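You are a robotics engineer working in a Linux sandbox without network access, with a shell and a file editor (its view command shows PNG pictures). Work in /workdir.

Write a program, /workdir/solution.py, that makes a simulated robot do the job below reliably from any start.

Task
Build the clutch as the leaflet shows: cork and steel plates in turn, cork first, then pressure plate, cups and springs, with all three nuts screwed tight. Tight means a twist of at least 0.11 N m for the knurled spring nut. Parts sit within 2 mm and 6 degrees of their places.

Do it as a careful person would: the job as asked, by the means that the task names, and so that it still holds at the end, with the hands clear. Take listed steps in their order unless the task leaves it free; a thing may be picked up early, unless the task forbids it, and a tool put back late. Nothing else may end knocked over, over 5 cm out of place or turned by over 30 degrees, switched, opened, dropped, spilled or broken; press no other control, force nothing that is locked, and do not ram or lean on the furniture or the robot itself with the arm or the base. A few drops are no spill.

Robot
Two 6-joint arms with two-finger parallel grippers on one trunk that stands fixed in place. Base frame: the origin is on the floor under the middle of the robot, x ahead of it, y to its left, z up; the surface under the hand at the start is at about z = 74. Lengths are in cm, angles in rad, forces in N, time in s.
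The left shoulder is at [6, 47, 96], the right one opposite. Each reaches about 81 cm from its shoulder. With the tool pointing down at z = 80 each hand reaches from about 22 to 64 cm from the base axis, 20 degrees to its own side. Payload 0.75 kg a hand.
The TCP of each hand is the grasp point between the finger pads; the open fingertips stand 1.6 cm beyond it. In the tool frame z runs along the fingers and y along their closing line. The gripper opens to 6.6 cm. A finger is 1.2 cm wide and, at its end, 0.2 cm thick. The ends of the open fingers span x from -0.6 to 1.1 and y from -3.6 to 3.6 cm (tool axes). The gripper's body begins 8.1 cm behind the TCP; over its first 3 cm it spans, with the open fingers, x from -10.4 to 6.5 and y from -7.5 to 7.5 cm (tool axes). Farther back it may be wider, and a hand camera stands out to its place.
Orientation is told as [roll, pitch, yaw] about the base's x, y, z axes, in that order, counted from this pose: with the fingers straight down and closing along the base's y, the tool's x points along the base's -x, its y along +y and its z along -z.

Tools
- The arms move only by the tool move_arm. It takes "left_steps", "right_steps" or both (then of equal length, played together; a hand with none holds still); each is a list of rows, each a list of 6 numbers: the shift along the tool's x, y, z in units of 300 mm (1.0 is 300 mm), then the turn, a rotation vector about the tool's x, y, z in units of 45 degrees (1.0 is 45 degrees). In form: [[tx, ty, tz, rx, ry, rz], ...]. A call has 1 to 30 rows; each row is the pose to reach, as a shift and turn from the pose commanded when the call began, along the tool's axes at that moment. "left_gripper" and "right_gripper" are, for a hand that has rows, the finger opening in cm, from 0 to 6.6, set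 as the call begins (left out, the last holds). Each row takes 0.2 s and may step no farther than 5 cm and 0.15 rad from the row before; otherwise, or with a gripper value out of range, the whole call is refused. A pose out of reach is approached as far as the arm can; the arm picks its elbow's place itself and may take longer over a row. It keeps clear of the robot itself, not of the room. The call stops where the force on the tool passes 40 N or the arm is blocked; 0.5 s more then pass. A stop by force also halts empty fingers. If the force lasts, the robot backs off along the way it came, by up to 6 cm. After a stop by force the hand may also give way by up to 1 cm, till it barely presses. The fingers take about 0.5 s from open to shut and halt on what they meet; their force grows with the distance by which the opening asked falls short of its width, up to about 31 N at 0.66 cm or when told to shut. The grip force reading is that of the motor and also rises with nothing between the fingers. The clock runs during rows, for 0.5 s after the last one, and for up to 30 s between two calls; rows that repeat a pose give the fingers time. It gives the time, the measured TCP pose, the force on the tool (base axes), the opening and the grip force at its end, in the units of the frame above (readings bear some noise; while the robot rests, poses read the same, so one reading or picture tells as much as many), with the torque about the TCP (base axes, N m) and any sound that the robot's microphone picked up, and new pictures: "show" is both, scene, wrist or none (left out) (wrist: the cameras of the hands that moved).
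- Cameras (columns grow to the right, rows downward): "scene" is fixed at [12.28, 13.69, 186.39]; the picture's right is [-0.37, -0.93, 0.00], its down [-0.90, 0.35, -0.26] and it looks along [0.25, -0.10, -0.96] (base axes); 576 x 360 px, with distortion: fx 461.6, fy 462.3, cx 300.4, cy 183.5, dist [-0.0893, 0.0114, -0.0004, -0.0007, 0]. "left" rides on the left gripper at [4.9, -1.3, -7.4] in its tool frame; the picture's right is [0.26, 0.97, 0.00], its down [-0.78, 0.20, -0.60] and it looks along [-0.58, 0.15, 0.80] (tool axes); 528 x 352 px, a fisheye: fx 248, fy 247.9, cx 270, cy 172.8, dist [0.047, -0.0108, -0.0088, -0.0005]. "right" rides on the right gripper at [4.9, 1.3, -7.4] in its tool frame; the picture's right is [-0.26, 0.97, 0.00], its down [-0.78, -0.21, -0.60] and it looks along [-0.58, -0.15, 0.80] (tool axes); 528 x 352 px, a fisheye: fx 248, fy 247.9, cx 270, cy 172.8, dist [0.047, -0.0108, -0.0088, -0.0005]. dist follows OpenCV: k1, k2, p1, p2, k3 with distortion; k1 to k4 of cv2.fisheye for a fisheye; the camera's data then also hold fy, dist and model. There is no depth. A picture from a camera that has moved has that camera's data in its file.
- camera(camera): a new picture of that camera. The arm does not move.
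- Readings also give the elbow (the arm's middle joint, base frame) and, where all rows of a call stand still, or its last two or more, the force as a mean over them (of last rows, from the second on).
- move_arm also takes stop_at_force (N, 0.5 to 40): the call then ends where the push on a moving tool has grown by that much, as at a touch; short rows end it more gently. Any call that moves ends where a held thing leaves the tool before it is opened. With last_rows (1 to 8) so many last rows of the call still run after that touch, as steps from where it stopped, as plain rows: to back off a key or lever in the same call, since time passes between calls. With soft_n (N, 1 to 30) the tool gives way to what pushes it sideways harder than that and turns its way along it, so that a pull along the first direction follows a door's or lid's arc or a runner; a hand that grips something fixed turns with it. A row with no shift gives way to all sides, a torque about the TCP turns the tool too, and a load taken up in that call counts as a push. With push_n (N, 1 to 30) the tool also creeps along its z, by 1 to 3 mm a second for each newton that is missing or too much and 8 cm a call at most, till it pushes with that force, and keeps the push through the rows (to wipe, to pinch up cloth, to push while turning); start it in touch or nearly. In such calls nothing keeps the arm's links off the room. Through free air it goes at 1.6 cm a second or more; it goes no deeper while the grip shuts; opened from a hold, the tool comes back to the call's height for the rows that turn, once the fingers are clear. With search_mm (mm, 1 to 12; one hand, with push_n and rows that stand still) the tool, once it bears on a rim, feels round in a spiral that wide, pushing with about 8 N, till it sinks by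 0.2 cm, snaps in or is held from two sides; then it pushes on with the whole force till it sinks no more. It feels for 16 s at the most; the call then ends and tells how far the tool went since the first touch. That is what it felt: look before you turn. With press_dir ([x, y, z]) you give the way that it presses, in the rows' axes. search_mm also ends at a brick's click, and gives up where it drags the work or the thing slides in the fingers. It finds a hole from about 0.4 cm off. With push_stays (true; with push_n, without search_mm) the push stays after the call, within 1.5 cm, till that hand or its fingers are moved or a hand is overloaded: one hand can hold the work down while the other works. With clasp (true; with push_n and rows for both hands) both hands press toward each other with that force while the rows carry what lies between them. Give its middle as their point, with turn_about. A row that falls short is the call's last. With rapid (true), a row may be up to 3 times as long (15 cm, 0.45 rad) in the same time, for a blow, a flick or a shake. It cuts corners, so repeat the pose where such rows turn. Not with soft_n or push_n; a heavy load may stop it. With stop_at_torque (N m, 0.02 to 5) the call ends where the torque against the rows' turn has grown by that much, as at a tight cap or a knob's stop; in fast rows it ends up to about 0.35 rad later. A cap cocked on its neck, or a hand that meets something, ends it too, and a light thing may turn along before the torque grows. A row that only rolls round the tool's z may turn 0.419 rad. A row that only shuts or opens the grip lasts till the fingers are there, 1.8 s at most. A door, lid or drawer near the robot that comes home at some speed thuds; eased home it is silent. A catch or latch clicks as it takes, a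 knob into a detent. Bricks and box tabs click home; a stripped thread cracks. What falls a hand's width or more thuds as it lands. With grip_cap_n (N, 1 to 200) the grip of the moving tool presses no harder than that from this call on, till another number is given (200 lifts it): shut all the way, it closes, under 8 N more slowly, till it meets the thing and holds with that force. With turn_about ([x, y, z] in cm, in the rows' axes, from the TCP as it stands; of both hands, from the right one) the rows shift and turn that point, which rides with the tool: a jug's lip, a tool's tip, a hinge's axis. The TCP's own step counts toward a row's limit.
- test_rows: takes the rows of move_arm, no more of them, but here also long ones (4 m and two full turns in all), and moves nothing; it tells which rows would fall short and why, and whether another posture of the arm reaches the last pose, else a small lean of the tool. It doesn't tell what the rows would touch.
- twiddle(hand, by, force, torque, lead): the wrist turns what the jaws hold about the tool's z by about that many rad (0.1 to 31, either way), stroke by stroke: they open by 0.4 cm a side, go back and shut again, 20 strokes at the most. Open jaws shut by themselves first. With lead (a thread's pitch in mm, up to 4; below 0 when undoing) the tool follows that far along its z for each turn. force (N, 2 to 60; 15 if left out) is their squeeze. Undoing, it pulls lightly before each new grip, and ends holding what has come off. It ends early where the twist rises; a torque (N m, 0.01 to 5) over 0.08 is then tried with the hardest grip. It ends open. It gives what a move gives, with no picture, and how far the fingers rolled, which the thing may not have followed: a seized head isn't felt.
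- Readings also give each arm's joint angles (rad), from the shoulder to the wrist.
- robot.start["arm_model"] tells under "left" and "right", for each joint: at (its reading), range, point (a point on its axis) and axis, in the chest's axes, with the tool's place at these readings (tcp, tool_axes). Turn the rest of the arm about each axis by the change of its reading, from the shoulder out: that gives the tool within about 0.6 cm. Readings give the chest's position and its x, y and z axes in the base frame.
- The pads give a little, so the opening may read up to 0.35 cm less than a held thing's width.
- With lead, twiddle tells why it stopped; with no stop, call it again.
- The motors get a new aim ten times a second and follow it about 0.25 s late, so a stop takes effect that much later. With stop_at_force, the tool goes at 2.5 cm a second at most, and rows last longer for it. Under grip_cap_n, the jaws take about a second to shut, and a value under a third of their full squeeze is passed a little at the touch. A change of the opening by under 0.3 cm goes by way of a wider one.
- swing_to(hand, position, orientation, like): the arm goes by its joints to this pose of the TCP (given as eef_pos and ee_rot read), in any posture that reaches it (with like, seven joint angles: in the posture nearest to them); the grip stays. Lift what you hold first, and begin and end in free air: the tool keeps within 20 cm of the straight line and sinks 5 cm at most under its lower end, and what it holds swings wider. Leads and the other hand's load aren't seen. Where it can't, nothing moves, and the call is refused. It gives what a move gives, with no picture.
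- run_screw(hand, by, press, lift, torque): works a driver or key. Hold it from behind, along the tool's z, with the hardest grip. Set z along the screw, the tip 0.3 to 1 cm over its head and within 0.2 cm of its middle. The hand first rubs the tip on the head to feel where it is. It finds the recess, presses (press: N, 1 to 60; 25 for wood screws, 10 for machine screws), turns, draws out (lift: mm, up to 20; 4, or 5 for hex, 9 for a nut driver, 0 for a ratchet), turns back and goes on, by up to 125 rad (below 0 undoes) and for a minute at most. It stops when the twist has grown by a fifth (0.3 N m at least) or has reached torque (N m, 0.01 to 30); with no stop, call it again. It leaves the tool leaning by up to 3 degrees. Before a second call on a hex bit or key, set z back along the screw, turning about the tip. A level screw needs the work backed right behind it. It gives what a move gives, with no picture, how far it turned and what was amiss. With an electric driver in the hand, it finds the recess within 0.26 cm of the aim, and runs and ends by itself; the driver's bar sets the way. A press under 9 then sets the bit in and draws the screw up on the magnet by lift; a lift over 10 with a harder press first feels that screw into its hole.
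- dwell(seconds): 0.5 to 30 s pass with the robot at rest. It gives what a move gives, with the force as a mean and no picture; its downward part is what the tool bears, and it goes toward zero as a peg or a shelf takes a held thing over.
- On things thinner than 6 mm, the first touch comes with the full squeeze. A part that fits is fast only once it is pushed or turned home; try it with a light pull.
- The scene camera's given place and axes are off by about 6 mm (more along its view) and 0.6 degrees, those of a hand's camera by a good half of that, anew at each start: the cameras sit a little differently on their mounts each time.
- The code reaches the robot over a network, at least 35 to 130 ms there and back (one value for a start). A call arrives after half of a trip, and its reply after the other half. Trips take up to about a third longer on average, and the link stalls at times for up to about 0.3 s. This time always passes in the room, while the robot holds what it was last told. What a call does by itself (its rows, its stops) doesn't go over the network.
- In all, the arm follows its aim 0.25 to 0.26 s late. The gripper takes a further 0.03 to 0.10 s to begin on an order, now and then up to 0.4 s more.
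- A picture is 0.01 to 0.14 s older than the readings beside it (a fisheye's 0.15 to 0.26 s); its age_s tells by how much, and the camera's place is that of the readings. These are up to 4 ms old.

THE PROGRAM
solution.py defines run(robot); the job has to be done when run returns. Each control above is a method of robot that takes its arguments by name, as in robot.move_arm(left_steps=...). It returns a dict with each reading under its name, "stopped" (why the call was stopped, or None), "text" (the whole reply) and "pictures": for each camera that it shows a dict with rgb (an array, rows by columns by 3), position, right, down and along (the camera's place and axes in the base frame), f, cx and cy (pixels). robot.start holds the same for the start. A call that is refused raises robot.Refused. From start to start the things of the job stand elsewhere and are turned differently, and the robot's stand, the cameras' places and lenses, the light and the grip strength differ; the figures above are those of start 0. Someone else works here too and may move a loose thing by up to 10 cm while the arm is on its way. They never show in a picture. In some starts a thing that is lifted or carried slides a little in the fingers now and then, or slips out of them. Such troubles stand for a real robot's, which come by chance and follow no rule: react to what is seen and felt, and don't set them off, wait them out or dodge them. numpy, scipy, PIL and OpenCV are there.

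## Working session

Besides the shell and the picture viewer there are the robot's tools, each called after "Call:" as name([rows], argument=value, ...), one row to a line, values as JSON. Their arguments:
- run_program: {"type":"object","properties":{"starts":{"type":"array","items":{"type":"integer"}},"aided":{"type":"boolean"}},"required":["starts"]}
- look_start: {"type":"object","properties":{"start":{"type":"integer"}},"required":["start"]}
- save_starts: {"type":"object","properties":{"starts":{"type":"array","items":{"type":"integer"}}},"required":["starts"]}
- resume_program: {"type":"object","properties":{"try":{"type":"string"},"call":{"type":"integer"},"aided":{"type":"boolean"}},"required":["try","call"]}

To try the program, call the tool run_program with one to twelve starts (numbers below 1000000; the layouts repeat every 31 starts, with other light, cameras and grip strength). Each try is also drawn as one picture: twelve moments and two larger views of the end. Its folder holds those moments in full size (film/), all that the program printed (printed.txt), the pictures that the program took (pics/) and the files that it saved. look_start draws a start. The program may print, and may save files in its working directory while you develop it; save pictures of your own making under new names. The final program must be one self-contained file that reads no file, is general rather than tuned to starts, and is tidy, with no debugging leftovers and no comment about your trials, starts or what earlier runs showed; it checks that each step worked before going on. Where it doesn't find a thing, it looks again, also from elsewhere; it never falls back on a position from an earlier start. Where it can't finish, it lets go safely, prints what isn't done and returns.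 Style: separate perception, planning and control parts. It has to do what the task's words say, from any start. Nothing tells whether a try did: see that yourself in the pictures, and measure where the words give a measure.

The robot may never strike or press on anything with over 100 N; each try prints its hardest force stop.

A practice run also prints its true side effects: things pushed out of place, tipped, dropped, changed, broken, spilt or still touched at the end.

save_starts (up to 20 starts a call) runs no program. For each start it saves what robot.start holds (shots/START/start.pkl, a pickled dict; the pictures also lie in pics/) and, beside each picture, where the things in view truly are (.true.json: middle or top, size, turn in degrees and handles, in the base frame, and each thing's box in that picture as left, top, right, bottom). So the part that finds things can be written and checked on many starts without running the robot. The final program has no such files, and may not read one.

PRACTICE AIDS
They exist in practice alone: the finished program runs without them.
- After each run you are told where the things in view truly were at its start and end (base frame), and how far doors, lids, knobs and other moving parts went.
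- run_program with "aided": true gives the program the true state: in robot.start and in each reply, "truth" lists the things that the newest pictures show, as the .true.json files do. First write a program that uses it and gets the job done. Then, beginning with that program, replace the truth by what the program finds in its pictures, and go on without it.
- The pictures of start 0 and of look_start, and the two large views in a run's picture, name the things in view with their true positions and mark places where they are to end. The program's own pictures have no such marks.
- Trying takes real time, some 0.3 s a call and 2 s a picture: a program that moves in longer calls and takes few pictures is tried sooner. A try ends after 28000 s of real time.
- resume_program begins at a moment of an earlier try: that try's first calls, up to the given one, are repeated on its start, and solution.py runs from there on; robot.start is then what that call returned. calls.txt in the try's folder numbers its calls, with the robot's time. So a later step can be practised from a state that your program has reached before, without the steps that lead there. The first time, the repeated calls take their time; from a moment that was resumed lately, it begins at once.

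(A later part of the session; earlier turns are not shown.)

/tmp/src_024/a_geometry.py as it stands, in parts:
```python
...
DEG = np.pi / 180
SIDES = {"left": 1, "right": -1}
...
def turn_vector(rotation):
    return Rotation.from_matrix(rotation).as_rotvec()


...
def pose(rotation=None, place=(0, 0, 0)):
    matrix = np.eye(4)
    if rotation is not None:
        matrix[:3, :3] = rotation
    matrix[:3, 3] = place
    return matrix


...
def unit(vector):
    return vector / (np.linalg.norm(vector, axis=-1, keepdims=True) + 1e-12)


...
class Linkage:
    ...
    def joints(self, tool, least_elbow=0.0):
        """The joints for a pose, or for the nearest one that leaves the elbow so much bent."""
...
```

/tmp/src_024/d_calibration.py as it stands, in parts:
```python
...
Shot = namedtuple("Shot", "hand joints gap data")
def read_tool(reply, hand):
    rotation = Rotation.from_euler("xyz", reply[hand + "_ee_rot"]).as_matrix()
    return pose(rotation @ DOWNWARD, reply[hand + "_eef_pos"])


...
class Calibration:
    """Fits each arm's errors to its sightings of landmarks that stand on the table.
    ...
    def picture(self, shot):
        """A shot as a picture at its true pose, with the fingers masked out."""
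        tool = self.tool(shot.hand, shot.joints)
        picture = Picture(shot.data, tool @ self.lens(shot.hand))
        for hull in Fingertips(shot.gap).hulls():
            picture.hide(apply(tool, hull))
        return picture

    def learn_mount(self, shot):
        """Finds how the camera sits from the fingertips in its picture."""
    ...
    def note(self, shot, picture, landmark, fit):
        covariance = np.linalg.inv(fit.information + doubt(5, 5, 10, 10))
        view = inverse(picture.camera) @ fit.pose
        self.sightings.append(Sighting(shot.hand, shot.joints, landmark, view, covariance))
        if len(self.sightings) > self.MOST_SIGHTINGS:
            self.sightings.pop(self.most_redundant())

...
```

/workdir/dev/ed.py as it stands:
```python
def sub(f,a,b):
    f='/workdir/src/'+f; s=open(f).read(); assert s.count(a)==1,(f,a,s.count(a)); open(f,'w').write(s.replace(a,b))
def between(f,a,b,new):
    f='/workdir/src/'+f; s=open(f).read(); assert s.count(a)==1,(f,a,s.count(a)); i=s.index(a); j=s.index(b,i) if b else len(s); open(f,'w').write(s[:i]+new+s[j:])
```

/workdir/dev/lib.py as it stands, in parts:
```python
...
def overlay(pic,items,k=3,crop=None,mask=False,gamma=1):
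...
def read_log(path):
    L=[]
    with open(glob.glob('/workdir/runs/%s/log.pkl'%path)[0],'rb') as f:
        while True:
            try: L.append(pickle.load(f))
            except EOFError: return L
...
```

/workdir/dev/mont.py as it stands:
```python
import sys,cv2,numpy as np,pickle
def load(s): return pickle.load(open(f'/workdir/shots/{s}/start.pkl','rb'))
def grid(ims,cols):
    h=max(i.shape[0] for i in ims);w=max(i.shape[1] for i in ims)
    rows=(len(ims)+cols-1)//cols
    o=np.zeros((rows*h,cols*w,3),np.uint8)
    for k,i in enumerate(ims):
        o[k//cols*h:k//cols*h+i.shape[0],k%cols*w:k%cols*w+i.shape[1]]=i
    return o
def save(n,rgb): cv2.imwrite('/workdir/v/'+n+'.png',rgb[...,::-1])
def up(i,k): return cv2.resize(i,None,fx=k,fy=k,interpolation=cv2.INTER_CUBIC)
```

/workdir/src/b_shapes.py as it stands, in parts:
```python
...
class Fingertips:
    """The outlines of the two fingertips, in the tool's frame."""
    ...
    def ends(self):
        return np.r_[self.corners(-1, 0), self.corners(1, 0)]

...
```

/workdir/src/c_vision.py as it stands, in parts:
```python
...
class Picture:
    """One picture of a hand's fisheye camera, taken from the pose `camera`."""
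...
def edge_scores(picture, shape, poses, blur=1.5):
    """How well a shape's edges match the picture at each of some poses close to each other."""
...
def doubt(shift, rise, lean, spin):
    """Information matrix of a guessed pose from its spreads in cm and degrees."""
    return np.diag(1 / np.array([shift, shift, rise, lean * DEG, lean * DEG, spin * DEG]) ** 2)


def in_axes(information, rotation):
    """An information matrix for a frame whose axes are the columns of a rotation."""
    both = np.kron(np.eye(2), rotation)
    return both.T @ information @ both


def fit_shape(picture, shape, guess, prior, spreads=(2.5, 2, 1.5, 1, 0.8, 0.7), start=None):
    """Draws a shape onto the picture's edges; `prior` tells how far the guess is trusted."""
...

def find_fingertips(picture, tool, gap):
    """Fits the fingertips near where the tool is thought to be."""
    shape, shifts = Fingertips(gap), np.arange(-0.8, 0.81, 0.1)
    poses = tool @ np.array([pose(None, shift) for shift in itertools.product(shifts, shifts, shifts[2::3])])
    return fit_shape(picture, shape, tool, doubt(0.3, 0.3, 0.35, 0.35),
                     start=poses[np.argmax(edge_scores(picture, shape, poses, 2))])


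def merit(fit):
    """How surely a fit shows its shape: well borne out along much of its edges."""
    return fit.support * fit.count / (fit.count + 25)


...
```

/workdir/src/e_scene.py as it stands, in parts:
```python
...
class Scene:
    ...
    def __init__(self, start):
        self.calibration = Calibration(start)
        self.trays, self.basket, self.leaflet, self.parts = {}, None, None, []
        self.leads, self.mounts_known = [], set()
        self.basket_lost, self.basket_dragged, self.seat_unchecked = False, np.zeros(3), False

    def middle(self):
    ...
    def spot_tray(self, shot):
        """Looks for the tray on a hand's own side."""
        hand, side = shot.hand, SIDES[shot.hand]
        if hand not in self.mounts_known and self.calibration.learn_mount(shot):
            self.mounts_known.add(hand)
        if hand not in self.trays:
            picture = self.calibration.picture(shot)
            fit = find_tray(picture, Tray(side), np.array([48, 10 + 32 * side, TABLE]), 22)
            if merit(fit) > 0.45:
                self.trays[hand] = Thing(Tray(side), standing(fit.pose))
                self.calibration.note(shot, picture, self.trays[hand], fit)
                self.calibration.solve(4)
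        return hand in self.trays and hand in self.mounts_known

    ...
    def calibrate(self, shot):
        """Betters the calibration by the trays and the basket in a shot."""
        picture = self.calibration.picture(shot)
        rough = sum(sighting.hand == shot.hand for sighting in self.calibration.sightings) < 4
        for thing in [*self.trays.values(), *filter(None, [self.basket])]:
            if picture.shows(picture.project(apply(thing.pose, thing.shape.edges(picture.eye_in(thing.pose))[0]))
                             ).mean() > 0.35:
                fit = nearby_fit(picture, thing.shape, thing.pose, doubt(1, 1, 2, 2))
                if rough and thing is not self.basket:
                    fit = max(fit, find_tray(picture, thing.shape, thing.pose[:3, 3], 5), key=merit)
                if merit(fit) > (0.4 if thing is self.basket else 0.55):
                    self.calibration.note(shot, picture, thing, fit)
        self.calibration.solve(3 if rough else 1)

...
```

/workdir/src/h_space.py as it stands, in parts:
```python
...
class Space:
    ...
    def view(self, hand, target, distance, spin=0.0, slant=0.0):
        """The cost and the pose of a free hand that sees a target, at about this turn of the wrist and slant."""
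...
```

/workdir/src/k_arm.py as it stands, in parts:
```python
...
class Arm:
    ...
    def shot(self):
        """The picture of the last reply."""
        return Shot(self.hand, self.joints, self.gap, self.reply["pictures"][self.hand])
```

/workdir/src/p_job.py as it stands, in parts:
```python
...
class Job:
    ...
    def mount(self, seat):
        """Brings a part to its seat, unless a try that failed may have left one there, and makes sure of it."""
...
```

```bash
cd /workdir; sed -n 1,143p src/d_calibration.py; grep -E "gap .* of|held|MOVE|edge" runs/025_start104/notes.txt | sed -n 38,80p | cut -c1-150
```

```text
# --------------------------------------------------------------------------
# Perception: how far the hands and their cameras truly are from the readings
# --------------------------------------------------------------------------

Sighting = namedtuple("Sighting", "hand joints landmark view covariance")
Shot = namedtuple("Shot", "hand joints gap data")


def read_tool(reply, hand):
    rotation = Rotation.from_euler("xyz", reply[hand + "_ee_rot"]).as_matrix()
    return pose(rotation @ DOWNWARD, reply[hand + "_eef_pos"])


def read_camera(data):
    rotation = Rotation.from_matrix(np.c_[data["right"], data["down"], data["along"]])
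    return pose(rotation.as_matrix(), data["position"])


def swings(axes, points, frame):
    """The steps of a frame, in its own axes, for turns about some axes through points."""
    return np.c_[np.cross(axes, frame[:3, 3] - points) @ frame[:3, :3], axes @ frame[:3, :3]].T


class Calibration:
    """Fits each arm's errors to its sightings of landmarks that stand on the table.

    An arm has six joint offsets, three sags under its weight and six errors of its camera's mount.
    """

    SAGGING = [1, 2, 4]
    SPREADS = np.r_[[3 * DEG] * 6, [0.5 * DEG] * 3, [0.3] * 3, [0.35 * DEG] * 3]
    JOINT_NOISE = 0.0015
    MOST_SIGHTINGS = 90

    def __init__(self, start):
        self.linkage, self.mount, self.errors, self.prior = {}, {}, {}, {}
        self.sightings = []
        for hand, side in SIDES.items():
            self.linkage[hand] = linkage = Linkage(start["arm_model"][hand], np.array(start["chest position"]))
            self.mount[hand] = inverse(read_tool(start, hand)) @ read_camera(start["pictures"][hand])
            self.errors[hand] = np.zeros(15)
            information = np.diag(self.SPREADS ** -2)
            usual = pose(DOWNWARD, (42, 25 * side, 85))
            tip = swings(*linkage.axes(linkage.joints(usual)), usual)[:3] / 0.7
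            information[:6, :6] += tip.T @ tip
            self.prior[hand] = information, np.zeros(15)

    def offsets(self, hand, joints):
        offsets = self.errors[hand][:6].copy()
        offsets[self.SAGGING] += self.errors[hand][6:9] * self.linkage[hand].levers(joints)
        return offsets

    def tool(self, hand, joints):
        """The true pose of a tool at these joint readings."""
        return self.linkage[hand].forward(joints + self.offsets(hand, joints))

    def lens(self, hand):
        """The camera's pose in its tool's frame."""
        return self.mount[hand] @ step_pose(self.errors[hand][9:])

    def joints(self, hand, tool, least_elbow=0.0):
        """The joint readings at which a tool truly has this pose."""
        true = self.linkage[hand].joints(tool, least_elbow)
        return true - self.offsets(hand, true - self.offsets(hand, true))

    def picture(self, shot):
        """A shot as a picture at its true pose, with the fingers masked out."""
        tool = self.tool(shot.hand, shot.joints)
        picture = Picture(shot.data, tool @ self.lens(shot.hand))
        for hull in Fingertips(shot.gap).hulls():
            picture.hide(apply(tool, hull))
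        return picture

    def learn_mount(self, shot):
        """Finds how the camera sits from the fingertips in its picture."""
        mount = self.mount[shot.hand]
        fit = find_fingertips(Picture(shot.data, mount), np.eye(4), shot.gap)
        if fit.support < 0.5:
            return False
        errors = step_between(mount, inverse(fit.pose) @ mount)
        answer = self.mount_answer(mount, np.eye(4))
        information = answer.T @ fit.information @ answer + np.diag(self.SPREADS[9:] ** -2)
        self.errors[shot.hand][9:] = self.prior[shot.hand][1][9:] = errors
        self.prior[shot.hand][0][9:, 9:] = information
        return True

    @staticmethod
    def mount_answer(camera, seen):
        axes = camera[:3, :3].T
        return np.c_[np.r_[(axes @ seen[:3, :3]).T, np.zeros((3, 3))], swings(axes, camera[:3, 3], seen)]

    def note(self, shot, picture, landmark, fit):
        covariance = np.linalg.inv(fit.information + doubt(5, 5, 10, 10))
        view = inverse(picture.camera) @ fit.pose
        self.sightings.append(Sighting(shot.hand, shot.joints, landmark, view, covariance))
        if len(self.sightings) > self.MOST_SIGHTINGS:
            self.sightings.pop(self.most_redundant())

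    def most_redundant(self):
        joints = np.array([sighting.joints for sighting in self.sightings])
        same = np.array([[a.landmark is b.landmark and a.hand == b.hand for a in self.sightings]
                         for b in self.sightings])
        distance = np.linalg.norm(joints[:, None] - joints[None], axis=2)
        return int(np.argmin(np.where(np.triu(same, 1), distance, np.inf).min(axis=1)))

    def linearised(self, sighting):
        """A sighting's miss, its weight, and how it answers the arm's errors and the landmark's place."""
        hand, joints, linkage = sighting.hand, sighting.joints, self.linkage[sighting.hand]
        true = joints + self.offsets(hand, joints)
        camera = linkage.forward(true) @ self.lens(hand)
        seen = camera @ sighting.view
        by_joints = swings(*linkage.axes(true), seen)
        by_arm = np.c_[by_joints, by_joints[:, self.SAGGING] * linkage.levers(joints),
                       self.mount_answer(camera, seen)]
        by_landmark = -np.eye(6)[:, [0, 1, 5]]
        weight = np.linalg.inv(sighting.covariance + self.JOINT_NOISE ** 2 * by_joints @ by_joints.T
                               + np.linalg.inv(doubt(0.03, 0.04, 0.08, 0.08)))
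        return step_between(seen, sighting.landmark.pose), weight, np.c_[by_arm, by_landmark]

    def solve(self, rounds=2):
        landmarks = list({id(sighting.landmark): sighting.landmark for sighting in self.sightings}.values())
        start = {hand: 15 * k for k, hand in enumerate(SIDES)}
        size = 30 + 3 * len(landmarks)
        for remaining in reversed(range(rounds)):
            information, pull = 1e-6 * np.eye(size), np.zeros(size)
            for hand, (prior, mean) in self.prior.items():
                span = slice(start[hand], start[hand] + 15)
                information[span, span] += prior
                pull[span] += prior @ (mean - self.errors[hand])
            for sighting in self.sightings:
                miss, weight, answer = self.linearised(sighting)
                weight = weight / (1 + miss @ weight @ miss / (20 * 3 ** remaining))
                columns = np.r_[start[sighting.hand] + np.arange(15),
                                30 + 3 * landmarks.index(sighting.landmark) + np.arange(3)]
                information[np.ix_(columns, columns)] += answer.T @ weight @ answer
                pull[columns] += answer.T @ weight @ miss
            step = np.linalg.solve(information, pull)
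            for hand in SIDES:
                self.errors[hand] += step[start[hand]:start[hand] + 15]
            for landmark, (x, y, yaw) in zip(landmarks, step[30:].reshape(-1, 3)):
                landmark.pose = landmark.pose @ flat_pose(x, y, 0, yaw)


[93]     edge -1.47 [-0.02  0.03  0.02  0.  ]
[94]     edge -0.25 [-0.05 -0.02 -0.04 -0.  ]
[95]     edge 0.00 [-0.04 -0.2  -0.09 -0.  ]
[97] MOVE steel plate 3.02 right 0 False [ 37.55 -21.71  76.53] yaw 9.1 lean 0.9
[101]     edge -0.95 [ 0.02  0.01 -0.05  0.  ]
[102]     edge -0.86 [0.05 0.03 0.02 0.  ]
[103]     edge -0.20 [-0.08 -0.09 -0.04 -0.  ]
[104]     edge 0.00 [-0.03 -0.03  0.02  0.  ]
[105] gap 0.01 of 1.3450000000000002 [-0.05 -0.03 -0.09  0.  ]
[108] MOVE steel plate 3.04 right 0 False [ 51.15 -20.69  76.49] yaw -15.5 lean 4.3
[111]     edge -0.95 [ 0.05 -0.09  0.05 -0.  ]
[112]     edge -0.79 [-0.04  0.06 -0.01 -0.  ]
[113]     edge -0.21 [ 0.02  0.11 -0.01 -0.  ]
[114]     edge 0.00 [ 0.09 -0.03  0.01  0.  ]
[115] gap 0.0 of 1.3450000000000002 [ 0.13 -0.   -0.09  0.  ]
[118] MOVE steel plate 3.19 right 0 False [ 50.92 -20.82  76.69] yaw -16.6 lean 2.3
[121]     edge -1.05 [-0.    0.13  0.12  0.  ]
[122]     edge -0.73 [ 0.08 -0.03 -0.03 -0.  ]
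[123]     edge -0.20 [ 0.2   0.07  0.29 -0.  ]
[124]     edge 0.00 [-0.05  0.02  0.02  0.  ]
[125]     edge 0.34 [-0.03 -0.06 -0.09 -0.  ]
[126]     edge -0.19 [-0.08  0.05 -0.01  0.  ]
[127] gap 0.02 of 1.3450000000000002 [0.18 0.15 0.12 0.  ]
[130] MOVE steel plate 3.27 right 0 False [ 37.34 -21.91  76.74] yaw 8.8 lean 2.0
[133]     edge -0.77 [ 0.11 -0.05 -0.03 -0.  ]
[134]     edge -0.40 [0.02 0.13 0.01 0.01]
[135]     edge 0.00 [-0.06 -0.06  0.02 -0.  ]
[136]     edge -0.53 [ 0.   -0.01 -0.   -0.  ]
[137]     edge -0.18 [ 0.16  0.14  0.21 -0.  ]
[138] gap 1.22 of 1.3450000000000002 [ 0.12 -0.02  0.24  0.  ]
[139] STOPPED stopped in row 4 (right hand): the held thing left the tool; the commanded pose is now the measured one
[141] MOVE steel plate 3.22 right 0 False [ 37.55 -21.73  76.74] yaw 2.1 lean 2.0
[144]     edge -0.81 [-0.05  0.    0.    0.  ]
[145]     edge -0.37 [ 0.17  0.07  0.07 -0.  ]
[146]     edge 0.00 [-0.17  0.1   0.    0.01]
[147]     edge 0.00 [-0.04 -0.02 -0.02  0.  ]
[148]     edge -0.50 [0.12 0.12 0.12 0.  ]
[149] gap 0.01 of 1.3450000000000002 [ 0.1   0.1  -0.05  0.  ]
[152] MOVE steel plate 3.26 right -15 False [ 37.57 -21.78  76.77] yaw 2.5 lean 2.5
[155]     edge -0.64 [0.1  0.06 0.15 0.  ]
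[156]     edge -0.71 [-0.03 -0.04 -0.05 -0.  ]
[157]     edge -0.21 [ 0.09  0.06  0.1  -0.  ]
[158]     edge 0.00 [-0.11 -0.03 -0.04  0.01]
```

```bash
cd /workdir/dev; cat > w1.py <<'EOF'
from lib import *
run,h=sys.argv[1:3]
L=read_log(run);S=L[0][2];cal=Calibration(S);SH=[(k,Shot(h,cal.linkage[h].joints(read_tool(r,h)),r[h+'_finger_gap'],r['pictures'][h])) for k,(n,kw,r) in enumerate(L) if isinstance(r,dict) and h in r.get('pictures',{})]
ims=[]
for k,sh in SH[:int(sys.argv[3])]:
    pic=Picture(sh.data,cal.mount[h]);f=find_fingertips(pic,np.eye(4),sh.gap)
    print(k,'gap %.2f'%sh.gap,'%.2f %d'%(f.support,f.count),f.pose[:3,3],turn_vector(f.pose[:3,:3])/DEG,np.sqrt(np.diag(np.linalg.inv(f.information+doubt(.3,.3,.35,.35))))[:3])
    if len(ims)<4: ims.append(overlay(pic,[(Fingertips(sh.gap),f.pose)],2))
save(grid(ims,2),'/workdir/v/a.png')
EOF
grep -n "def save" -A4 mont.py; python3 w1.py 025_start104 right 26
```

```text
10:def save(n,rgb): cv2.imwrite('/workdir/v/'+n+'.png',rgb[...,::-1])
11-def up(i,k): return cv2.resize(i,None,fx=k,fy=k,interpolation=cv2.INTER_CUBIC)
0 gap 6.63 0.51 76 [ 0.23  0.7  -0.49] [-0.45 -0.07  0.54] [0.02 0.02 0.04]
15 gap 6.63 0.47 76 [ 0.21  0.72 -0.44] [-0.47 -0.14  0.62] [0.02 0.02 0.05]
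16 gap 6.63 0.32 76 [-0.1  -0.13  0.06] [ 0.29 -0.02 -0.26] [0.02 0.02 0.04]
17 gap 6.63 0.31 76 [-0.09 -0.1   0.05] [ 0.3  -0.02 -0.25] [0.02 0.02 0.05]
18 gap 6.63 0.57 76 [ 0.23  0.69 -0.51] [-0.35 -0.03  0.47] [0.01 0.02 0.04]
19 gap 6.63 0.52 76 [ 0.23  0.7  -0.49] [-0.39 -0.06  0.53] [0.02 0.02 0.06]
20 gap 6.63 0.42 76 [ 0.23  0.26 -0.72] [0.11 0.01 0.08] [0.02 0.02 0.04]
21 gap 6.63 0.25 76 [-0.27 -0.28  0.34] [-0.08 -0.05  0.18] [0.02 0.02 0.05]
22 gap 6.63 0.53 76 [ 0.27  0.66 -0.62] [-0.32 -0.1   0.42] [0.02 0.02 0.06]
23 gap 6.63 0.63 76 [ 0.37  0.58 -0.92] [-0.12 -0.09  0.08] [0.01 0.02 0.03]
24 gap 6.63 0.38 76 [ 0.15  0.15 -0.49] [ 0.28  0.   -0.2 ] [0.02 0.02 0.05]
25 gap 6.63 0.60 76 [ 0.27  0.67 -0.64] [-0.32 -0.09  0.42] [0.01 0.02 0.04]
36 gap 6.63 0.48 76 [ 0.28  0.65 -0.65] [-0.3  -0.11  0.36] [0.02 0.02 0.07]
37 gap 6.63 0.50 76 [ 0.24  0.69 -0.53] [-0.37 -0.09  0.48] [0.04 0.04 0.12]
60 gap 3.99 0.86 76 [ 0.49  0.51 -1.27] [ 0.07 -0.02 -0.12] [0.01 0.01 0.03]
61 gap 3.99 0.85 76 [ 0.49  0.51 -1.27] [ 0.07 -0.03 -0.13] [0.01 0.01 0.03]
68 gap 1.17 0.65 76 [ 0.3   0.47 -0.81] [ 0.1  -0.03 -0.03] [0.06 0.01 0.14]
69 gap 1.17 0.64 76 [ 0.18  0.44 -0.52] [ 0.21 -0.06 -0.11] [0.06 0.01 0.14]
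77 gap 1.71 0.82 76 [ 0.31  0.47 -0.86] [ 0.14 -0.05 -0.11] [0.03 0.01 0.08]
78 gap 6.59 0.58 76 [ 0.3   0.66 -0.7 ] [-0.28 -0.08  0.34] [0.02 0.02 0.05]
79 gap 6.59 0.54 76 [ 0.3   0.64 -0.73] [-0.29 -0.05  0.28] [0.02 0.02 0.05]
99 gap 3.98 0.46 76 [-0.35  0.78  0.72] [-0.34 -0.06  0.26] [0.02 0.01 0.06]
100 gap 3.98 0.66 76 [ 0.18  0.61 -0.44] [-0.35 -0.11  0.6 ] [0.02 0.01 0.05]
107 gap 1.97 0.86 76 [ 0.5   0.51 -1.3 ] [ 0.08 -0.08 -0.06] [0.02 0.01 0.06]
108 gap 6.58 0.37 76 [-0.03  0.88 -0.01] [-0.28 -0.02  0.09] [0.02 0.02 0.05]
109 gap 4.02 0.80 76 [ 0.46  0.5  -1.21] [ 0.03 -0.05 -0.1 ] [0.01 0.01 0.04]Traceback (most recent call last):
  File "/workdir/dev/w1.py", line 9, in <module>
    save(grid(ims,2),'/workdir/v/a.png')
    ~~~~^^^^^^^^^^^^^^^^^^^^^^^^^^^^^^^^
  File "/workdir/dev/mont.py", line 10, in save
    def save(n,rgb): cv2.imwrite('/workdir/v/'+n+'.png',rgb[...,::-1])
                                 ~~~~~~~~~~~~~^~
numpy._core._exceptions._UFuncNoLoopError: ufunc 'add' did not contain a loop with signature matching types (dtype('<U11'), dtype('uint8')) -> None
```

```bash
cd /workdir/dev; cat > w2.py <<'EOF'
from lib import *
def wide(pics,gaps,mount):
    across=np.arange(-1.1,1.11,.1);axes=mount[:3,:3]
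    sight=unit(np.array([.3,0,1.6])-mount[:3,3]);u=unit(np.cross(sight,[0,1,0]));v=np.cross(sight,u)
    poses=np.array([pose(None,a*u+b*v+c*sight) for c in np.arange(-2,2.01,.25) for a in across for b in across])
    sc=sum(edge_scores(p,Fingertips(g),poses,2) for p,g in zip(pics,gaps))
    place=poses[np.argmax(sc)];base=in_axes(doubt(.4,.8,.35,.35),np.array([u,v,sight]))
    for rnd in range(2):
        guess,prior,sup=np.eye(4),base,[]
        for p,g in zip(pics,gaps):
            f=fit_shape(p,Fingertips(g),guess,prior,(2,1.5,1,.8,.7) if rnd==0 else (1,.8,.7),place);guess,prior=f.pose,prior+f.information;sup.append(f.support)
        place=guess
    return place,sup,np.array([u,v,sight])@place[:3,3]
for run in sys.argv[1:]:
  L=read_log(run);S=L[0][2];cal=Calibration(S)
  for h in SIDES:
    SH=[(k,r[h+'_finger_gap'],r['pictures'][h]) for k,(n,kw,r) in enumerate(L) if isinstance(r,dict) and h in r.get('pictures',{})]
    old=find_fingertips(Picture(SH[0][2],cal.mount[h]),np.eye(4),SH[0][1])
    o='%s %s old %s %.2f'%(run[-3:],h[0],old.pose[:3,3],old.support)
    G=[[s for s in SH if a<s[1]<b][:3] for a,b in ((6,7),(3.9,4.1),(1.65,2.7))]
    for g in G+[sum(G,[])]:
        if g: T,sup,c=wide([Picture(s[2],cal.mount[h]) for s in g],[s[1] for s in g],cal.mount[h]);o+=' | %s %.2f'%(T[:3,3],np.mean(sup))
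    print(o,'cam',c,turn_vector(T[:3,:3])/DEG,flush=True)
EOF
python3 w2.py $(cd ../runs; ls -d 025_start* | head -6) > /tmp/a.txt & python3 w2.py $(cd ../runs; ls -d 025_start* | tail -6) > /tmp/b.txt; wait; cat /tmp/a.txt /tmp/b.txt
```

```text
100 l old [ 0.35 -0.33  0.14] 0.77 | [ 0.36 -0.33  0.13] 0.79 | [ 0.39 -0.34  0.05] 0.84 | [ 0.34 -0.32  0.16] 0.78 | [ 0.36 -0.33  0.11] 0.78 cam [-0.37  0.32 -0.11] [ 0.38  0.07 -0.3 ]
100 r old [-0.15 -0.01  0.49] 0.88 | [-0.15 -0.01  0.48] 0.86 | [-0.16 -0.02  0.49] 0.84 | [-0.13 -0.01  0.43] 0.80 | [-0.15 -0.01  0.48] 0.83 cam [-0.08 -0.05  0.5 ] [0.03 0.06 0.16]
101 l old [ 0.18 -0.55 -0.11] 0.83 | [ 0.18 -0.55 -0.12] 0.81 | [ 0.15 -0.55 -0.05] 0.79 | [ 0.14 -0.55 -0.06] 0.65 | [ 0.17 -0.55 -0.11] 0.73 cam [-0.1   0.52 -0.25] [ 0.13 -0.14  0.11]
101 r old [ 0.05 -0.17  0.09] 0.87 | [ 0.06 -0.17  0.09] 0.86 | [ 0.04 -0.17  0.12] 0.83 | [ 0.05 -0.16  0.08] 0.79 | [ 0.05 -0.17  0.09] 0.82 cam [-0.09  0.16  0.08] [-0.14 -0.06  0.08]
102 l old [ 0.09 -0.19 -0.29] 0.80 | [ 0.09 -0.19 -0.3 ] 0.84 | [ 0.07 -0.18 -0.26] 0.81 | [ 0.48 -0.26 -1.27] 0.61 | [ 0.08 -0.19 -0.3 ] 0.73 cam [ 0.06  0.14 -0.33] [ 0.36 -0.06 -0.27]
102 r old [ 0.01 -0.07 -0.27] 0.85 | [ 0.01 -0.08 -0.26] 0.83 | [-0.   -0.08 -0.24] 0.82 | [ 0.06 -0.05 -0.39] 0.72 | [ 0.01 -0.07 -0.25] 0.80 cam [ 0.11  0.1  -0.22] [-0.09  0.1   0.16]
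103 l old [ 0.32 -0.04 -0.22] 0.73 | [ 0.32 -0.04 -0.22] 0.80 | [ 0.33 -0.04 -0.26] 0.83 | [ 0.58 -0.07 -0.98] 0.58 | [ 0.32 -0.04 -0.24] 0.76 cam [-0.18 -0.01 -0.36] [0.13 0.33 0.23]
103 r old [ 0.33 -0.23 -0.05] 0.87 | [ 0.34 -0.23 -0.05] 0.85 | [ 0.34 -0.23 -0.07] 0.79 | [ 0.37 -0.22 -0.14] 0.55 | [ 0.34 -0.23 -0.06] 0.73 cam [-0.28  0.25 -0.17] [-0.05 -0.27  0.06]
104 l old [-0.28  0.01  0.47] 0.80 | [-0.28  0.    0.46] 0.77 | [-0.27  0.01  0.42] 0.78 | [-0.1  -0.01 -0.03] 0.63 | [-0.28  0.01  0.44] 0.72 cam [0.05 0.05 0.51] [ 0.22 -0.1  -0.05]
104 r old [ 0.23  0.7  -0.49] 0.51 | [ 0.48  0.5  -1.23] 0.81 | [ 0.49  0.51 -1.29] 0.86 | [ 0.45  0.5  -1.21] 0.79 | [ 0.48  0.5  -1.25] 0.79 cam [ 0.13 -0.33 -1.39] [ 0.02 -0.14 -0.24]
105 l old [ 0.21 -0.44 -0.52] 0.82 | [ 0.22 -0.45 -0.55] 0.76 | [ 0.23 -0.46 -0.59] 0.80 | [ 0.3  -0.47 -0.8 ] 0.66 | [ 0.22 -0.46 -0.57] 0.72 cam [ 0.07  0.37 -0.66] [ 0.14 -0.08 -0.19]
105 r old [0.04 0.06 0.28] 0.87 | [0.04 0.05 0.29] 0.85 | [0.03 0.05 0.32] 0.85 | [0.04 0.06 0.29] 0.79 | [0.04 0.06 0.29] 0.83 cam [-0.17 -0.09  0.23] [-0.01 -0.14  0.25]
106 l old [-0.23 -0.08  0.65] 0.84 | [-0.23 -0.09  0.66] 0.84 | [-0.23 -0.1   0.63] 0.77 | [-0.09 -0.13  0.28] 0.72 | [-0.23 -0.09  0.64] 0.73 cam [-0.09  0.17  0.66] [-0.05  0.02  0.08]
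106 r old [-0.38 -0.07  0.29] 0.87 | [-0.38 -0.07  0.3 ] 0.87 | [-0.38 -0.06  0.27] 0.86 | [-0.38 -0.06  0.26] 0.82 | [-0.38 -0.07  0.28] 0.84 cam [0.22 0.01 0.43] [ 0.16  0.09 -0.39]
107 l old [-0.23  0.16  0.43] 0.80 | [-0.23  0.15  0.44] 0.82 | [-0.22  0.15  0.39] 0.78 | [ 0.2   0.07 -0.61] 0.62 | [-0.22  0.15  0.41] 0.73 cam [ 0.01 -0.09  0.49] [ 0.1  -0.04  0.04]
107 r old [ 0.06  0.27 -0.16] 0.86 | [ 0.06  0.26 -0.15] 0.80 | [ 0.08  0.28 -0.2 ] 0.84 | [ 0.08  0.27 -0.21] 0.87 | [ 0.06  0.27 -0.17] 0.82 cam [ 0.02 -0.25 -0.21] [0.   0.03 0.2 ]
108 l old [-0.14 -0.03  0.35] 0.81 | [-0.14 -0.03  0.35] 0.84 | [-0.13 -0.04  0.33] 0.82 | [ 0.22 -0.1  -0.56] 0.64 | [-0.14 -0.04  0.34] 0.76 cam [-0.03  0.09  0.35] [ 0.16 -0.18 -0.22]
108 r old [ 0.08 -0.43  0.45] 0.88 | [ 0.08 -0.43  0.46] 0.87 | [ 0.06 -0.43  0.5 ] 0.83 | [ 0.09 -0.41  0.42] 0.77 | [ 0.07 -0.43  0.47] 0.82 cam [-0.28  0.38  0.44] [ 0.2   0.05 -0.15]
109 l old [ 0.03 -0.22  0.13] 0.79 | [ 0.03 -0.22  0.14] 0.80 | [ 0.02 -0.22  0.16] 0.84 | [ 0.17 -0.25 -0.26] 0.66 | [ 0.03 -0.22  0.13] 0.75 cam [-0.09  0.23  0.08] [-0.01  0.22  0.29]
109 r old [ 0.06  0.21 -0.04] 0.87 | [ 0.07  0.21 -0.03] 0.86 | [0.  0.2 0.1] 0.81 | [0.01 0.2  0.06] 0.83 | [ 0.05  0.2  -0.  ] 0.77 cam [-0.04 -0.2  -0.05] [-0.19  0.19  0.04]
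110 l old [ 0.1   0.09 -0.26] 0.84 | [ 0.1   0.08 -0.26] 0.80 | [ 0.08  0.09 -0.21] 0.77 | [ 0.13  0.07 -0.36] 0.62 | [ 0.1   0.09 -0.26] 0.71 cam [ 0.03 -0.12 -0.26] [ 0.15  0.14 -0.17]
110 r old [-0.15  0.03  0.21] 0.81 | [-0.16  0.02  0.27] 0.71 | [-0.19  0.03  0.31] 0.79 | [-0.23  0.01  0.45] 0.58 | [-0.17  0.03  0.29] 0.69 cam [ 0.02 -0.07  0.33] [ 0.25 -0.15 -0.17]
111 l old [-0.09 -0.1   0.05] 0.84 | [-0.09 -0.1   0.05] 0.85 | [-0.09 -0.1   0.05] 0.81 | [ 0.24 -0.14 -0.76] 0.64 | [-0.09 -0.1   0.04] 0.77 cam [0.06 0.11 0.07] [ 0.33  0.12 -0.56]
111 r old [ 0.08  0.02 -0.2 ] 0.87 | [ 0.08  0.02 -0.19] 0.84 | [ 0.07  0.02 -0.19] 0.86 | [ 0.07  0.02 -0.2 ] 0.81 | [ 0.07  0.02 -0.19] 0.83 cam [ 0.02  0.01 -0.21] [ 0.05 -0.05 -0.09]
```

```bash
cd /workdir/dev; cat > /tmp/e4.py <<'EOF'
from ed import *
between('c_vision.py','def find_fingertips','def merit','''def find_fingertips(picture, gap):
    """Fits the fingertips in a picture whose camera is placed in the tool's frame, least surely along its view."""
    sight = unit(Fingertips(0).ends().mean(axis=0) - picture.camera[:3, 3])
    across = unit(np.cross(sight, (0, 1, 0)))
    shape, axes, steps = Fingertips(gap), np.array([across, np.cross(sight, across), sight]), np.arange(-1.1, 1.11, 0.1)
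    poses = np.array([pose(None, shift @ axes) for shift in itertools.product(steps, steps, 2.2 * steps)])
    return fit_shape(picture, shape, np.eye(4), in_axes(doubt(0.4, 0.8, 0.35, 0.35), axes),
                     start=poses[np.argmax(edge_scores(picture, shape, poses, 2))])


''')
between('d_calibration.py','    def learn_mount','        errors = step_between','''    def learn_mount(self, shot):
        """Finds how the camera sits from the open fingertips in its picture, until one has shown them well."""
        mount = self.mount[shot.hand]
        if self.mount_support[shot.hand] > 0.7:
            return
        fit = find_fingertips(Picture(shot.data, mount), shot.gap)
        note('mount', shot.hand, fit.pose[:3, 3], '%.2f' % fit.support)
        if fit.support <= self.mount_support[shot.hand]:
            return
''')
sub('d_calibration.py','''        self.prior[shot.hand][0][9:, 9:] = information
        return True
''','''        self.prior[shot.hand][0][9:, 9:] = information
        self.mount_support[shot.hand] = fit.support
''')
sub('d_calibration.py','''        self.sightings = []
''','''        self.sightings, self.mount_support = [], dict.fromkeys(SIDES, 0.4)
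''')
sub('e_scene.py','''        if hand not in self.mounts_known and self.calibration.learn_mount(shot):
            self.mounts_known.add(hand)
''','''        self.calibration.learn_mount(shot)
''')
sub('e_scene.py','return hand in self.trays and hand in self.mounts_known','return hand in self.trays')
sub('e_scene.py','''        self.leads, self.mounts_known = [], set()
        self.basket_lost, self.basket_dragged, self.seat_unchecked = False, np.zeros(3), False
''','''        self.leads, self.basket_lost, self.basket_dragged, self.seat_unchecked = [], False, np.zeros(3), False
''')
sub('e_scene.py','''        """Betters the calibration by the trays and the basket in a shot."""
''','''        """Betters the calibration by the fingertips, the trays and the basket in a shot."""
        self.calibration.learn_mount(shot)
''')
EOF
PYTHONPATH=.:$PYTHONPATH python3 /tmp/e4.py; sed -i 's/find_fingertips(pic,read_tool(S,h),S\[h+._finger_gap.\])/None/' lib.py; cd ..; grep -v -E "edge|seat fit|there|redness" runs/025_start110/notes.txt | awk -F'[][]' '$2>=50' | head -90 | cut -c1-200
```

```text
[52] gap 1.72 of 1.8099999999999996 [-0.07  0.11 -0.15 -0.  ]
[53] held [ 0.02 -0.05 -0.13 -1.1  -0.42 -1.32] 0.52 195 gap 1.72 [60.9  35.85 81.5 ] yaw -73.5 lean 0.5 ('TRUE', [60.2, 36.2, 81.3], -73.0, 1)
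[54] STOPPED stopped in row 8 (left hand): the held thing left the tool; the commanded pose is now the measured one
[54] SETBACK a part slipped out of the fingers
[56] suspect cork plate 0.63 [60.37 35.52 76.66] yaw -8.6 lean 0.2
[56] MOVE cork plate 2.25 left 30 True [60.37 35.52 76.66] yaw -8.6 lean 0.2
[57] sight cork plate [60.44 35.55 76.65] yaw -8.8 lean 0.5 0.69 195 [ 0.07  0.04 -0.01] ('TRUE', [59.8, 35.9, 76.5], -68.0, 0)
[58] sight cork plate [60.4  35.51 76.67] yaw -8.7 lean 0.3 0.57 192 [-0.04 -0.04  0.02] ('TRUE', [59.8, 35.9, 76.5], -68.0, 0)
[67] gap 1.7 of 1.8099999999999996 [ 0.09  0.09 -0.01  0.  ]
[68] held [ 0.14  0.07 -0.11  1.08  0.4   1.03] 0.54 194 gap 1.70 [60.22 35.35 81.25] yaw 169.9 lean 0.8 ('TRUE', [59.6, 35.7, 81.1], -70.0, 1)
[69] held [ 0.01 -0.02  0.    0.   -0.17  0.21] 0.58 194 gap 1.70 [55.83 -0.94 86.08] yaw 86.3 lean 0.7 ('TRUE', [55.2, -0.5, 85.9], -154.0, 1)
[69]   basket 0.55 208 [56.16 -1.05 74.02] yaw -93.4 lean 0.2 ('TRUE', [55.4, -0.6, 78.3], -94.0, 0)
[69]   in basket [-0.07 -0.37 12.06] yaw 179.7 lean 0.7
[71] held [-0.   -0.01  0.01  0.06  0.03  0.05] 0.60 194 gap 1.70 [56.14 -1.08 83.41] yaw 86.2 lean 0.6 ('TRUE', [55.5, -0.7, 83.2], -154.0, 1)
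[71]   basket 0.48 265 [56.2  -1.07 74.1 ] yaw -93.3 lean 0.1 ('TRUE', [55.4, -0.6, 78.3], -94.0, 0)
[71]   in basket [ 0.02 -0.05  9.31] yaw 179.5 lean 0.7
[71] lined [0.05 0.02 0.29 0.01]
[72] held [-0.01 -0.01  0.01 -0.05 -0.07  0.03] 0.60 194 gap 1.70 [56.1  -0.98 81.69] yaw 86.4 lean 0.7 ('TRUE', [55.5, -0.6, 81.5], -153.0, 1)
[72]   basket 0.43 215 [56.17 -1.01 74.03] yaw -93.8 lean 0.3 ('TRUE', [55.4, -0.6, 78.3], -94.0, 0)
[72]   in basket [ 0.01 -0.08  7.67] yaw -179.8 lean 1.0
[72] lined [ 0.08 -0.   -0.09 -0.  ]
[73] lowered [ 0.12 -0.06  0.29 -0.  ]
[74] opened 2.33 from 1.70
[75]   basket 0.54 352 [56.2  -1.07 74.  ] yaw -93.6 lean 0.3 ('TRUE', [55.4, -0.6, 78.3], -94.0, 0)
[75] LAID cork plate hang -0.06 [-0.05 -0.07  4.43] yaw -0.1 lean 0.2 want [0.  0.  4.5] yaw 0.0 lean 0.0 ('TRUE', [55.5, -0.5, 78.3], -154.0, 0) ('TRUE', [55.4, -0.6, 78.3], -94.0, 0)
[75] SEAT steel plate sim 226 real 331
[83] suspect pressure plate 0.43 [47.52 22.44 76.62] yaw -39.0 lean 2.5
[84] identify pressure plate [47.32 22.46 76.33] yaw -20.6 lean 3.2 0.44 162 ('TRUE', [60.8, -40.8, 77.3], -72.0, 0)
[84] suspect pressure plate 0.43 [50.42 22.04 74.51] yaw -36.2 lean 1.3
[85] identify pressure plate [48.78 29.08 75.21] yaw 14.2 lean 3.3 0.22 145 ('TRUE', [60.8, -40.8, 77.3], -72.0, 0)
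[85] suspect pressure plate 0.40 [60.94 22.41 76.67] yaw -22.9 lean 1.9
[86] identify pressure plate [61.12 22.29 76.4 ] yaw -25.8 lean 1.4 0.41 159 ('TRUE', [60.8, -40.8, 77.3], -72.0, 0)
[86] suspect pressure plate 0.38 [54.5   1.23 76.64] yaw -6.7 lean 3.3
[87] identify pressure plate [59.77 -2.1  76.98] yaw 1.5 lean 5.8 0.30 154 ('TRUE', [60.8, -40.8, 77.3], -72.0, 0)
[87] suspect pressure plate 0.33 [47.48 36.34 76.64] yaw 40.2 lean 2.0
[88] identify pressure plate [47.34 36.1  76.32] yaw 30.5 lean 4.5 0.39 162 ('TRUE', [60.8, -40.8, 77.3], -72.0, 0)
[97] suspect pressure plate 0.66 [ 61.09 -41.2   76.25] yaw 17.6 lean 0.6
[97] ASIDE pressure plate 0.02 right
[98] sight pressure plate [ 61.14 -41.31  76.57] yaw 17.6 lean 0.3 0.76 147 [ 0.05 -0.11  0.32] ('TRUE', [60.8, -40.8, 77.3], -72.0, 0)
[99] sight pressure plate [ 61.08 -41.33  76.58] yaw 17.7 lean 0.5 0.75 140 [-0.06 -0.02  0.01] ('TRUE', [60.8, -40.8, 77.3], -72.0, 0)
[105] gap 1.18 of 1.2 [-0.06  0.    0.16 -0.  ]
[106] held [-0.17 -0.04 -0.04  0.24 -0.05 -0.06] 0.79 119 gap 1.18 [ 60.99 -41.37  80.92] yaw 17.5 lean 0.3 ('TRUE', [60.6, -40.8, 81.5], -72.0, 0)
[107] held [ 0.01  0.    0.02 -0.25  0.06  0.1 ] 0.71 119 gap 1.18 [ 44.97 -33.34  79.12] yaw -0.4 lean 0.7 ('TRUE', [44.5, -32.9, 79.7], -90.0, 1)
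[109] STOPPED stopped in row 5 (right hand): the force on the tool passed its limit at 45 N (the readings are from after the stop); the commanded pose is now the me
[109] SETBACK stopped in row 5 (right hand): the force on the tool passed its limit at 45 N (the readings are from after the stop); the commanded pose is now the measured one
[111] held [ 0.05  0.01 -0.09 -0.14  0.13 -0.22] 0.80 119 gap 1.18 [ 28.55 -18.79  81.55] yaw 0.3 lean 1.0 ('TRUE', [28.0, -18.6, 82.1], -89.0, 1)
[114] put miss [ 0.09  0.09  0.04 -0.  ]
[115] TEXT heard: thud
[115] opened 1.68 from 1.18
[116] sight pressure plate [ 28.45 -18.63  76.73] yaw -0.9 lean 1.1 0.13 126 [0.51 0.38 0.05] ('TRUE', [27.6, -19.4, 0.8], -87.0, 0)
[116] SETBACK the pressure plate is not where it was
[121] suspect steel plate 0.31 [ 47.69 -25.78  74.68] yaw -30.0 lean 0.6
[122] identify steel plate [ 47.87 -27.03  74.95] yaw -11.4 lean 5.3 0.15 282 ('TRUE', [47.4, -26.2, 76.4], -102.0, 0)
[123] suspect steel plate 0.16 [ 47.69 -25.78  74.68] yaw -30.0 lean 0.6
[124] identify steel plate [ 47.99 -25.93  75.5 ] yaw -17.0 lean 8.9 0.22 282 ('TRUE', [47.4, -26.2, 76.4], -102.0, 0)
[125] suspect steel plate 0.29 [ 87.43 -67.96  77.04] yaw 24.8 lean 8.6
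[126] identify steel plate [ 91.66 -71.17  76.71] yaw 3.9 lean 3.9 0.21 282 ('TRUE', [61.4, -39.6, 76.4], -108.0, 0)
[135] suspect pressure plate 0.32 [62.96 20.06 74.5 ] yaw -31.3 lean 5.0
[136] identify pressure plate [63.25 22.56 74.47] yaw -31.9 lean 0.5 0.23 162 ('TRUE', [27.6, -19.4, 0.8], -87.0, 0)
[136] suspect pressure plate 0.31 [51.38 36.35 74.43] yaw 41.2 lean 5.8
[137] identify pressure plate [47.5  37.49 75.23] yaw 28.2 lean 9.9 0.25 139 ('TRUE', [27.6, -19.4, 0.8], -87.0, 0)
[137] suspect pressure plate 0.30 [75.03 31.25 74.82] yaw 55.9 lean 0.5
[138] identify pressure plate [73.12 31.2  74.81] yaw -3.1 lean 2.2 0.13 157 ('TRUE', [27.6, -19.4, 0.8], -87.0, 0)
[138] suspect pressure plate 0.29 [50.38 40.2  74.83] yaw -57.4 lean 5.4
[139] identify pressure plate [46.87 38.83 74.05] yaw -3.5 lean 8.4 0.25 140 ('TRUE', [27.6, -19.4, 0.8], -87.0, 0)
[139] suspect pressure plate 0.27 [69.9  30.64 76.75] yaw 53.6 lean 1.6
[140] identify pressure plate [62.2  28.46 76.88] yaw 28.1 lean 2.7 0.21 86 ('TRUE', [27.6, -19.4, 0.8], -87.0, 0)
[149] suspect pressure plate 0.40 [61.73  0.85 74.18] yaw -53.3 lean 9.1
[151] identify pressure plate [56.68 -7.26 73.74] yaw -28.1 lean 1.5 0.23 162 ('TRUE', [27.6, -19.4, 0.8], -87.0, 0)
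[151] suspect pressure plate 0.28 [55.41  8.32 74.68] yaw -8.1 lean 6.5
[152] identify pressure plate [54.41  2.29 74.49] yaw -33.3 lean 6.2 0.18 146 ('TRUE', [27.6, -19.4, 0.8], -87.0, 0)
[152] suspect pressure plate 0.28 [62.57 23.1  74.95] yaw -62.4 lean 1.8
[153] identify pressure plate [63.33 22.73 74.39] yaw -63.7 lean 1.8 0.24 162 ('TRUE', [27.6, -19.4, 0.8], -87.0, 0)
[153] suspect pressure plate 0.27 [50.55  3.38 76.92] yaw -60.0 lean 2.2
[154] identify pressure plate [55.61 -1.08 77.65] yaw -30.4 lean 7.5 0.30 154 ('TRUE', [27.6, -19.4, 0.8], -87.0, 0)
[154] suspect pressure plate 0.27 [29.89 -8.38 76.77] yaw 48.0 lean 2.5
[156] identify pressure plate [ 26.98 -12.9   76.29] yaw -49.2 lean 2.5 0.18 134 ('TRUE', [27.6, -19.4, 0.8], -87.0, 0)
[167] suspect pressure plate 0.35 [55.8  -4.73 74.84] yaw -47.7 lean 3.0
[169] identify pressure plate [60.13  1.42 74.82] yaw -43.8 lean 8.4 0.24 145 ('TRUE', [27.6, -19.4, 0.8], -87.0, 0)
[169] suspect pressure plate 0.32 [63.65 21.93 74.73] yaw -60.0 lean 1.5
[171] identify pressure plate [63.29 22.81 74.48] yaw -64.3 lean 1.4 0.22 162 ('TRUE', [27.6, -19.4, 0.8], -87.0, 0)
[171] suspect pressure plate 0.30 [58.11 -6.02 74.87] yaw 57.3 lean 4.1
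[173] identify pressure plate [57.13  1.06 74.86] yaw 35.8 lean 8.8 0.26 136 ('TRUE', [27.6, -19.4, 0.8], -87.0, 0)
[173] suspect pressure plate 0.30 [59.94 -2.71 75.06] yaw 36.2 lean 5.5
[174] identify pressure plate [57.13  2.27 75.47] yaw -33.7 lean 9.8 0.29 154 ('TRUE', [27.6, -19.4, 0.8], -87.0, 0)
[174] suspect pressure plate 0.28 [49.74 38.55 74.48] yaw 10.3 lean 2.9
[176] identify pressure plate [48.13 37.47 73.86] yaw -16.9 lean 5.3 0.21 162 ('TRUE', [27.6, -19.4, 0.8], -87.0, 0)
[187] suspect pressure plate 0.35 [58.    3.38 74.75] yaw -45.9 lean 3.8
[189] identify pressure plate [57.14 -3.09 74.86] yaw -36.7 lean 6.5 0.27 151 ('TRUE', [27.6, -19.4, 0.8], -87.0, 0)
[189] suspect pressure plate 0.32 [58.68 -1.64 74.79] yaw -42.0 lean 3.8
```

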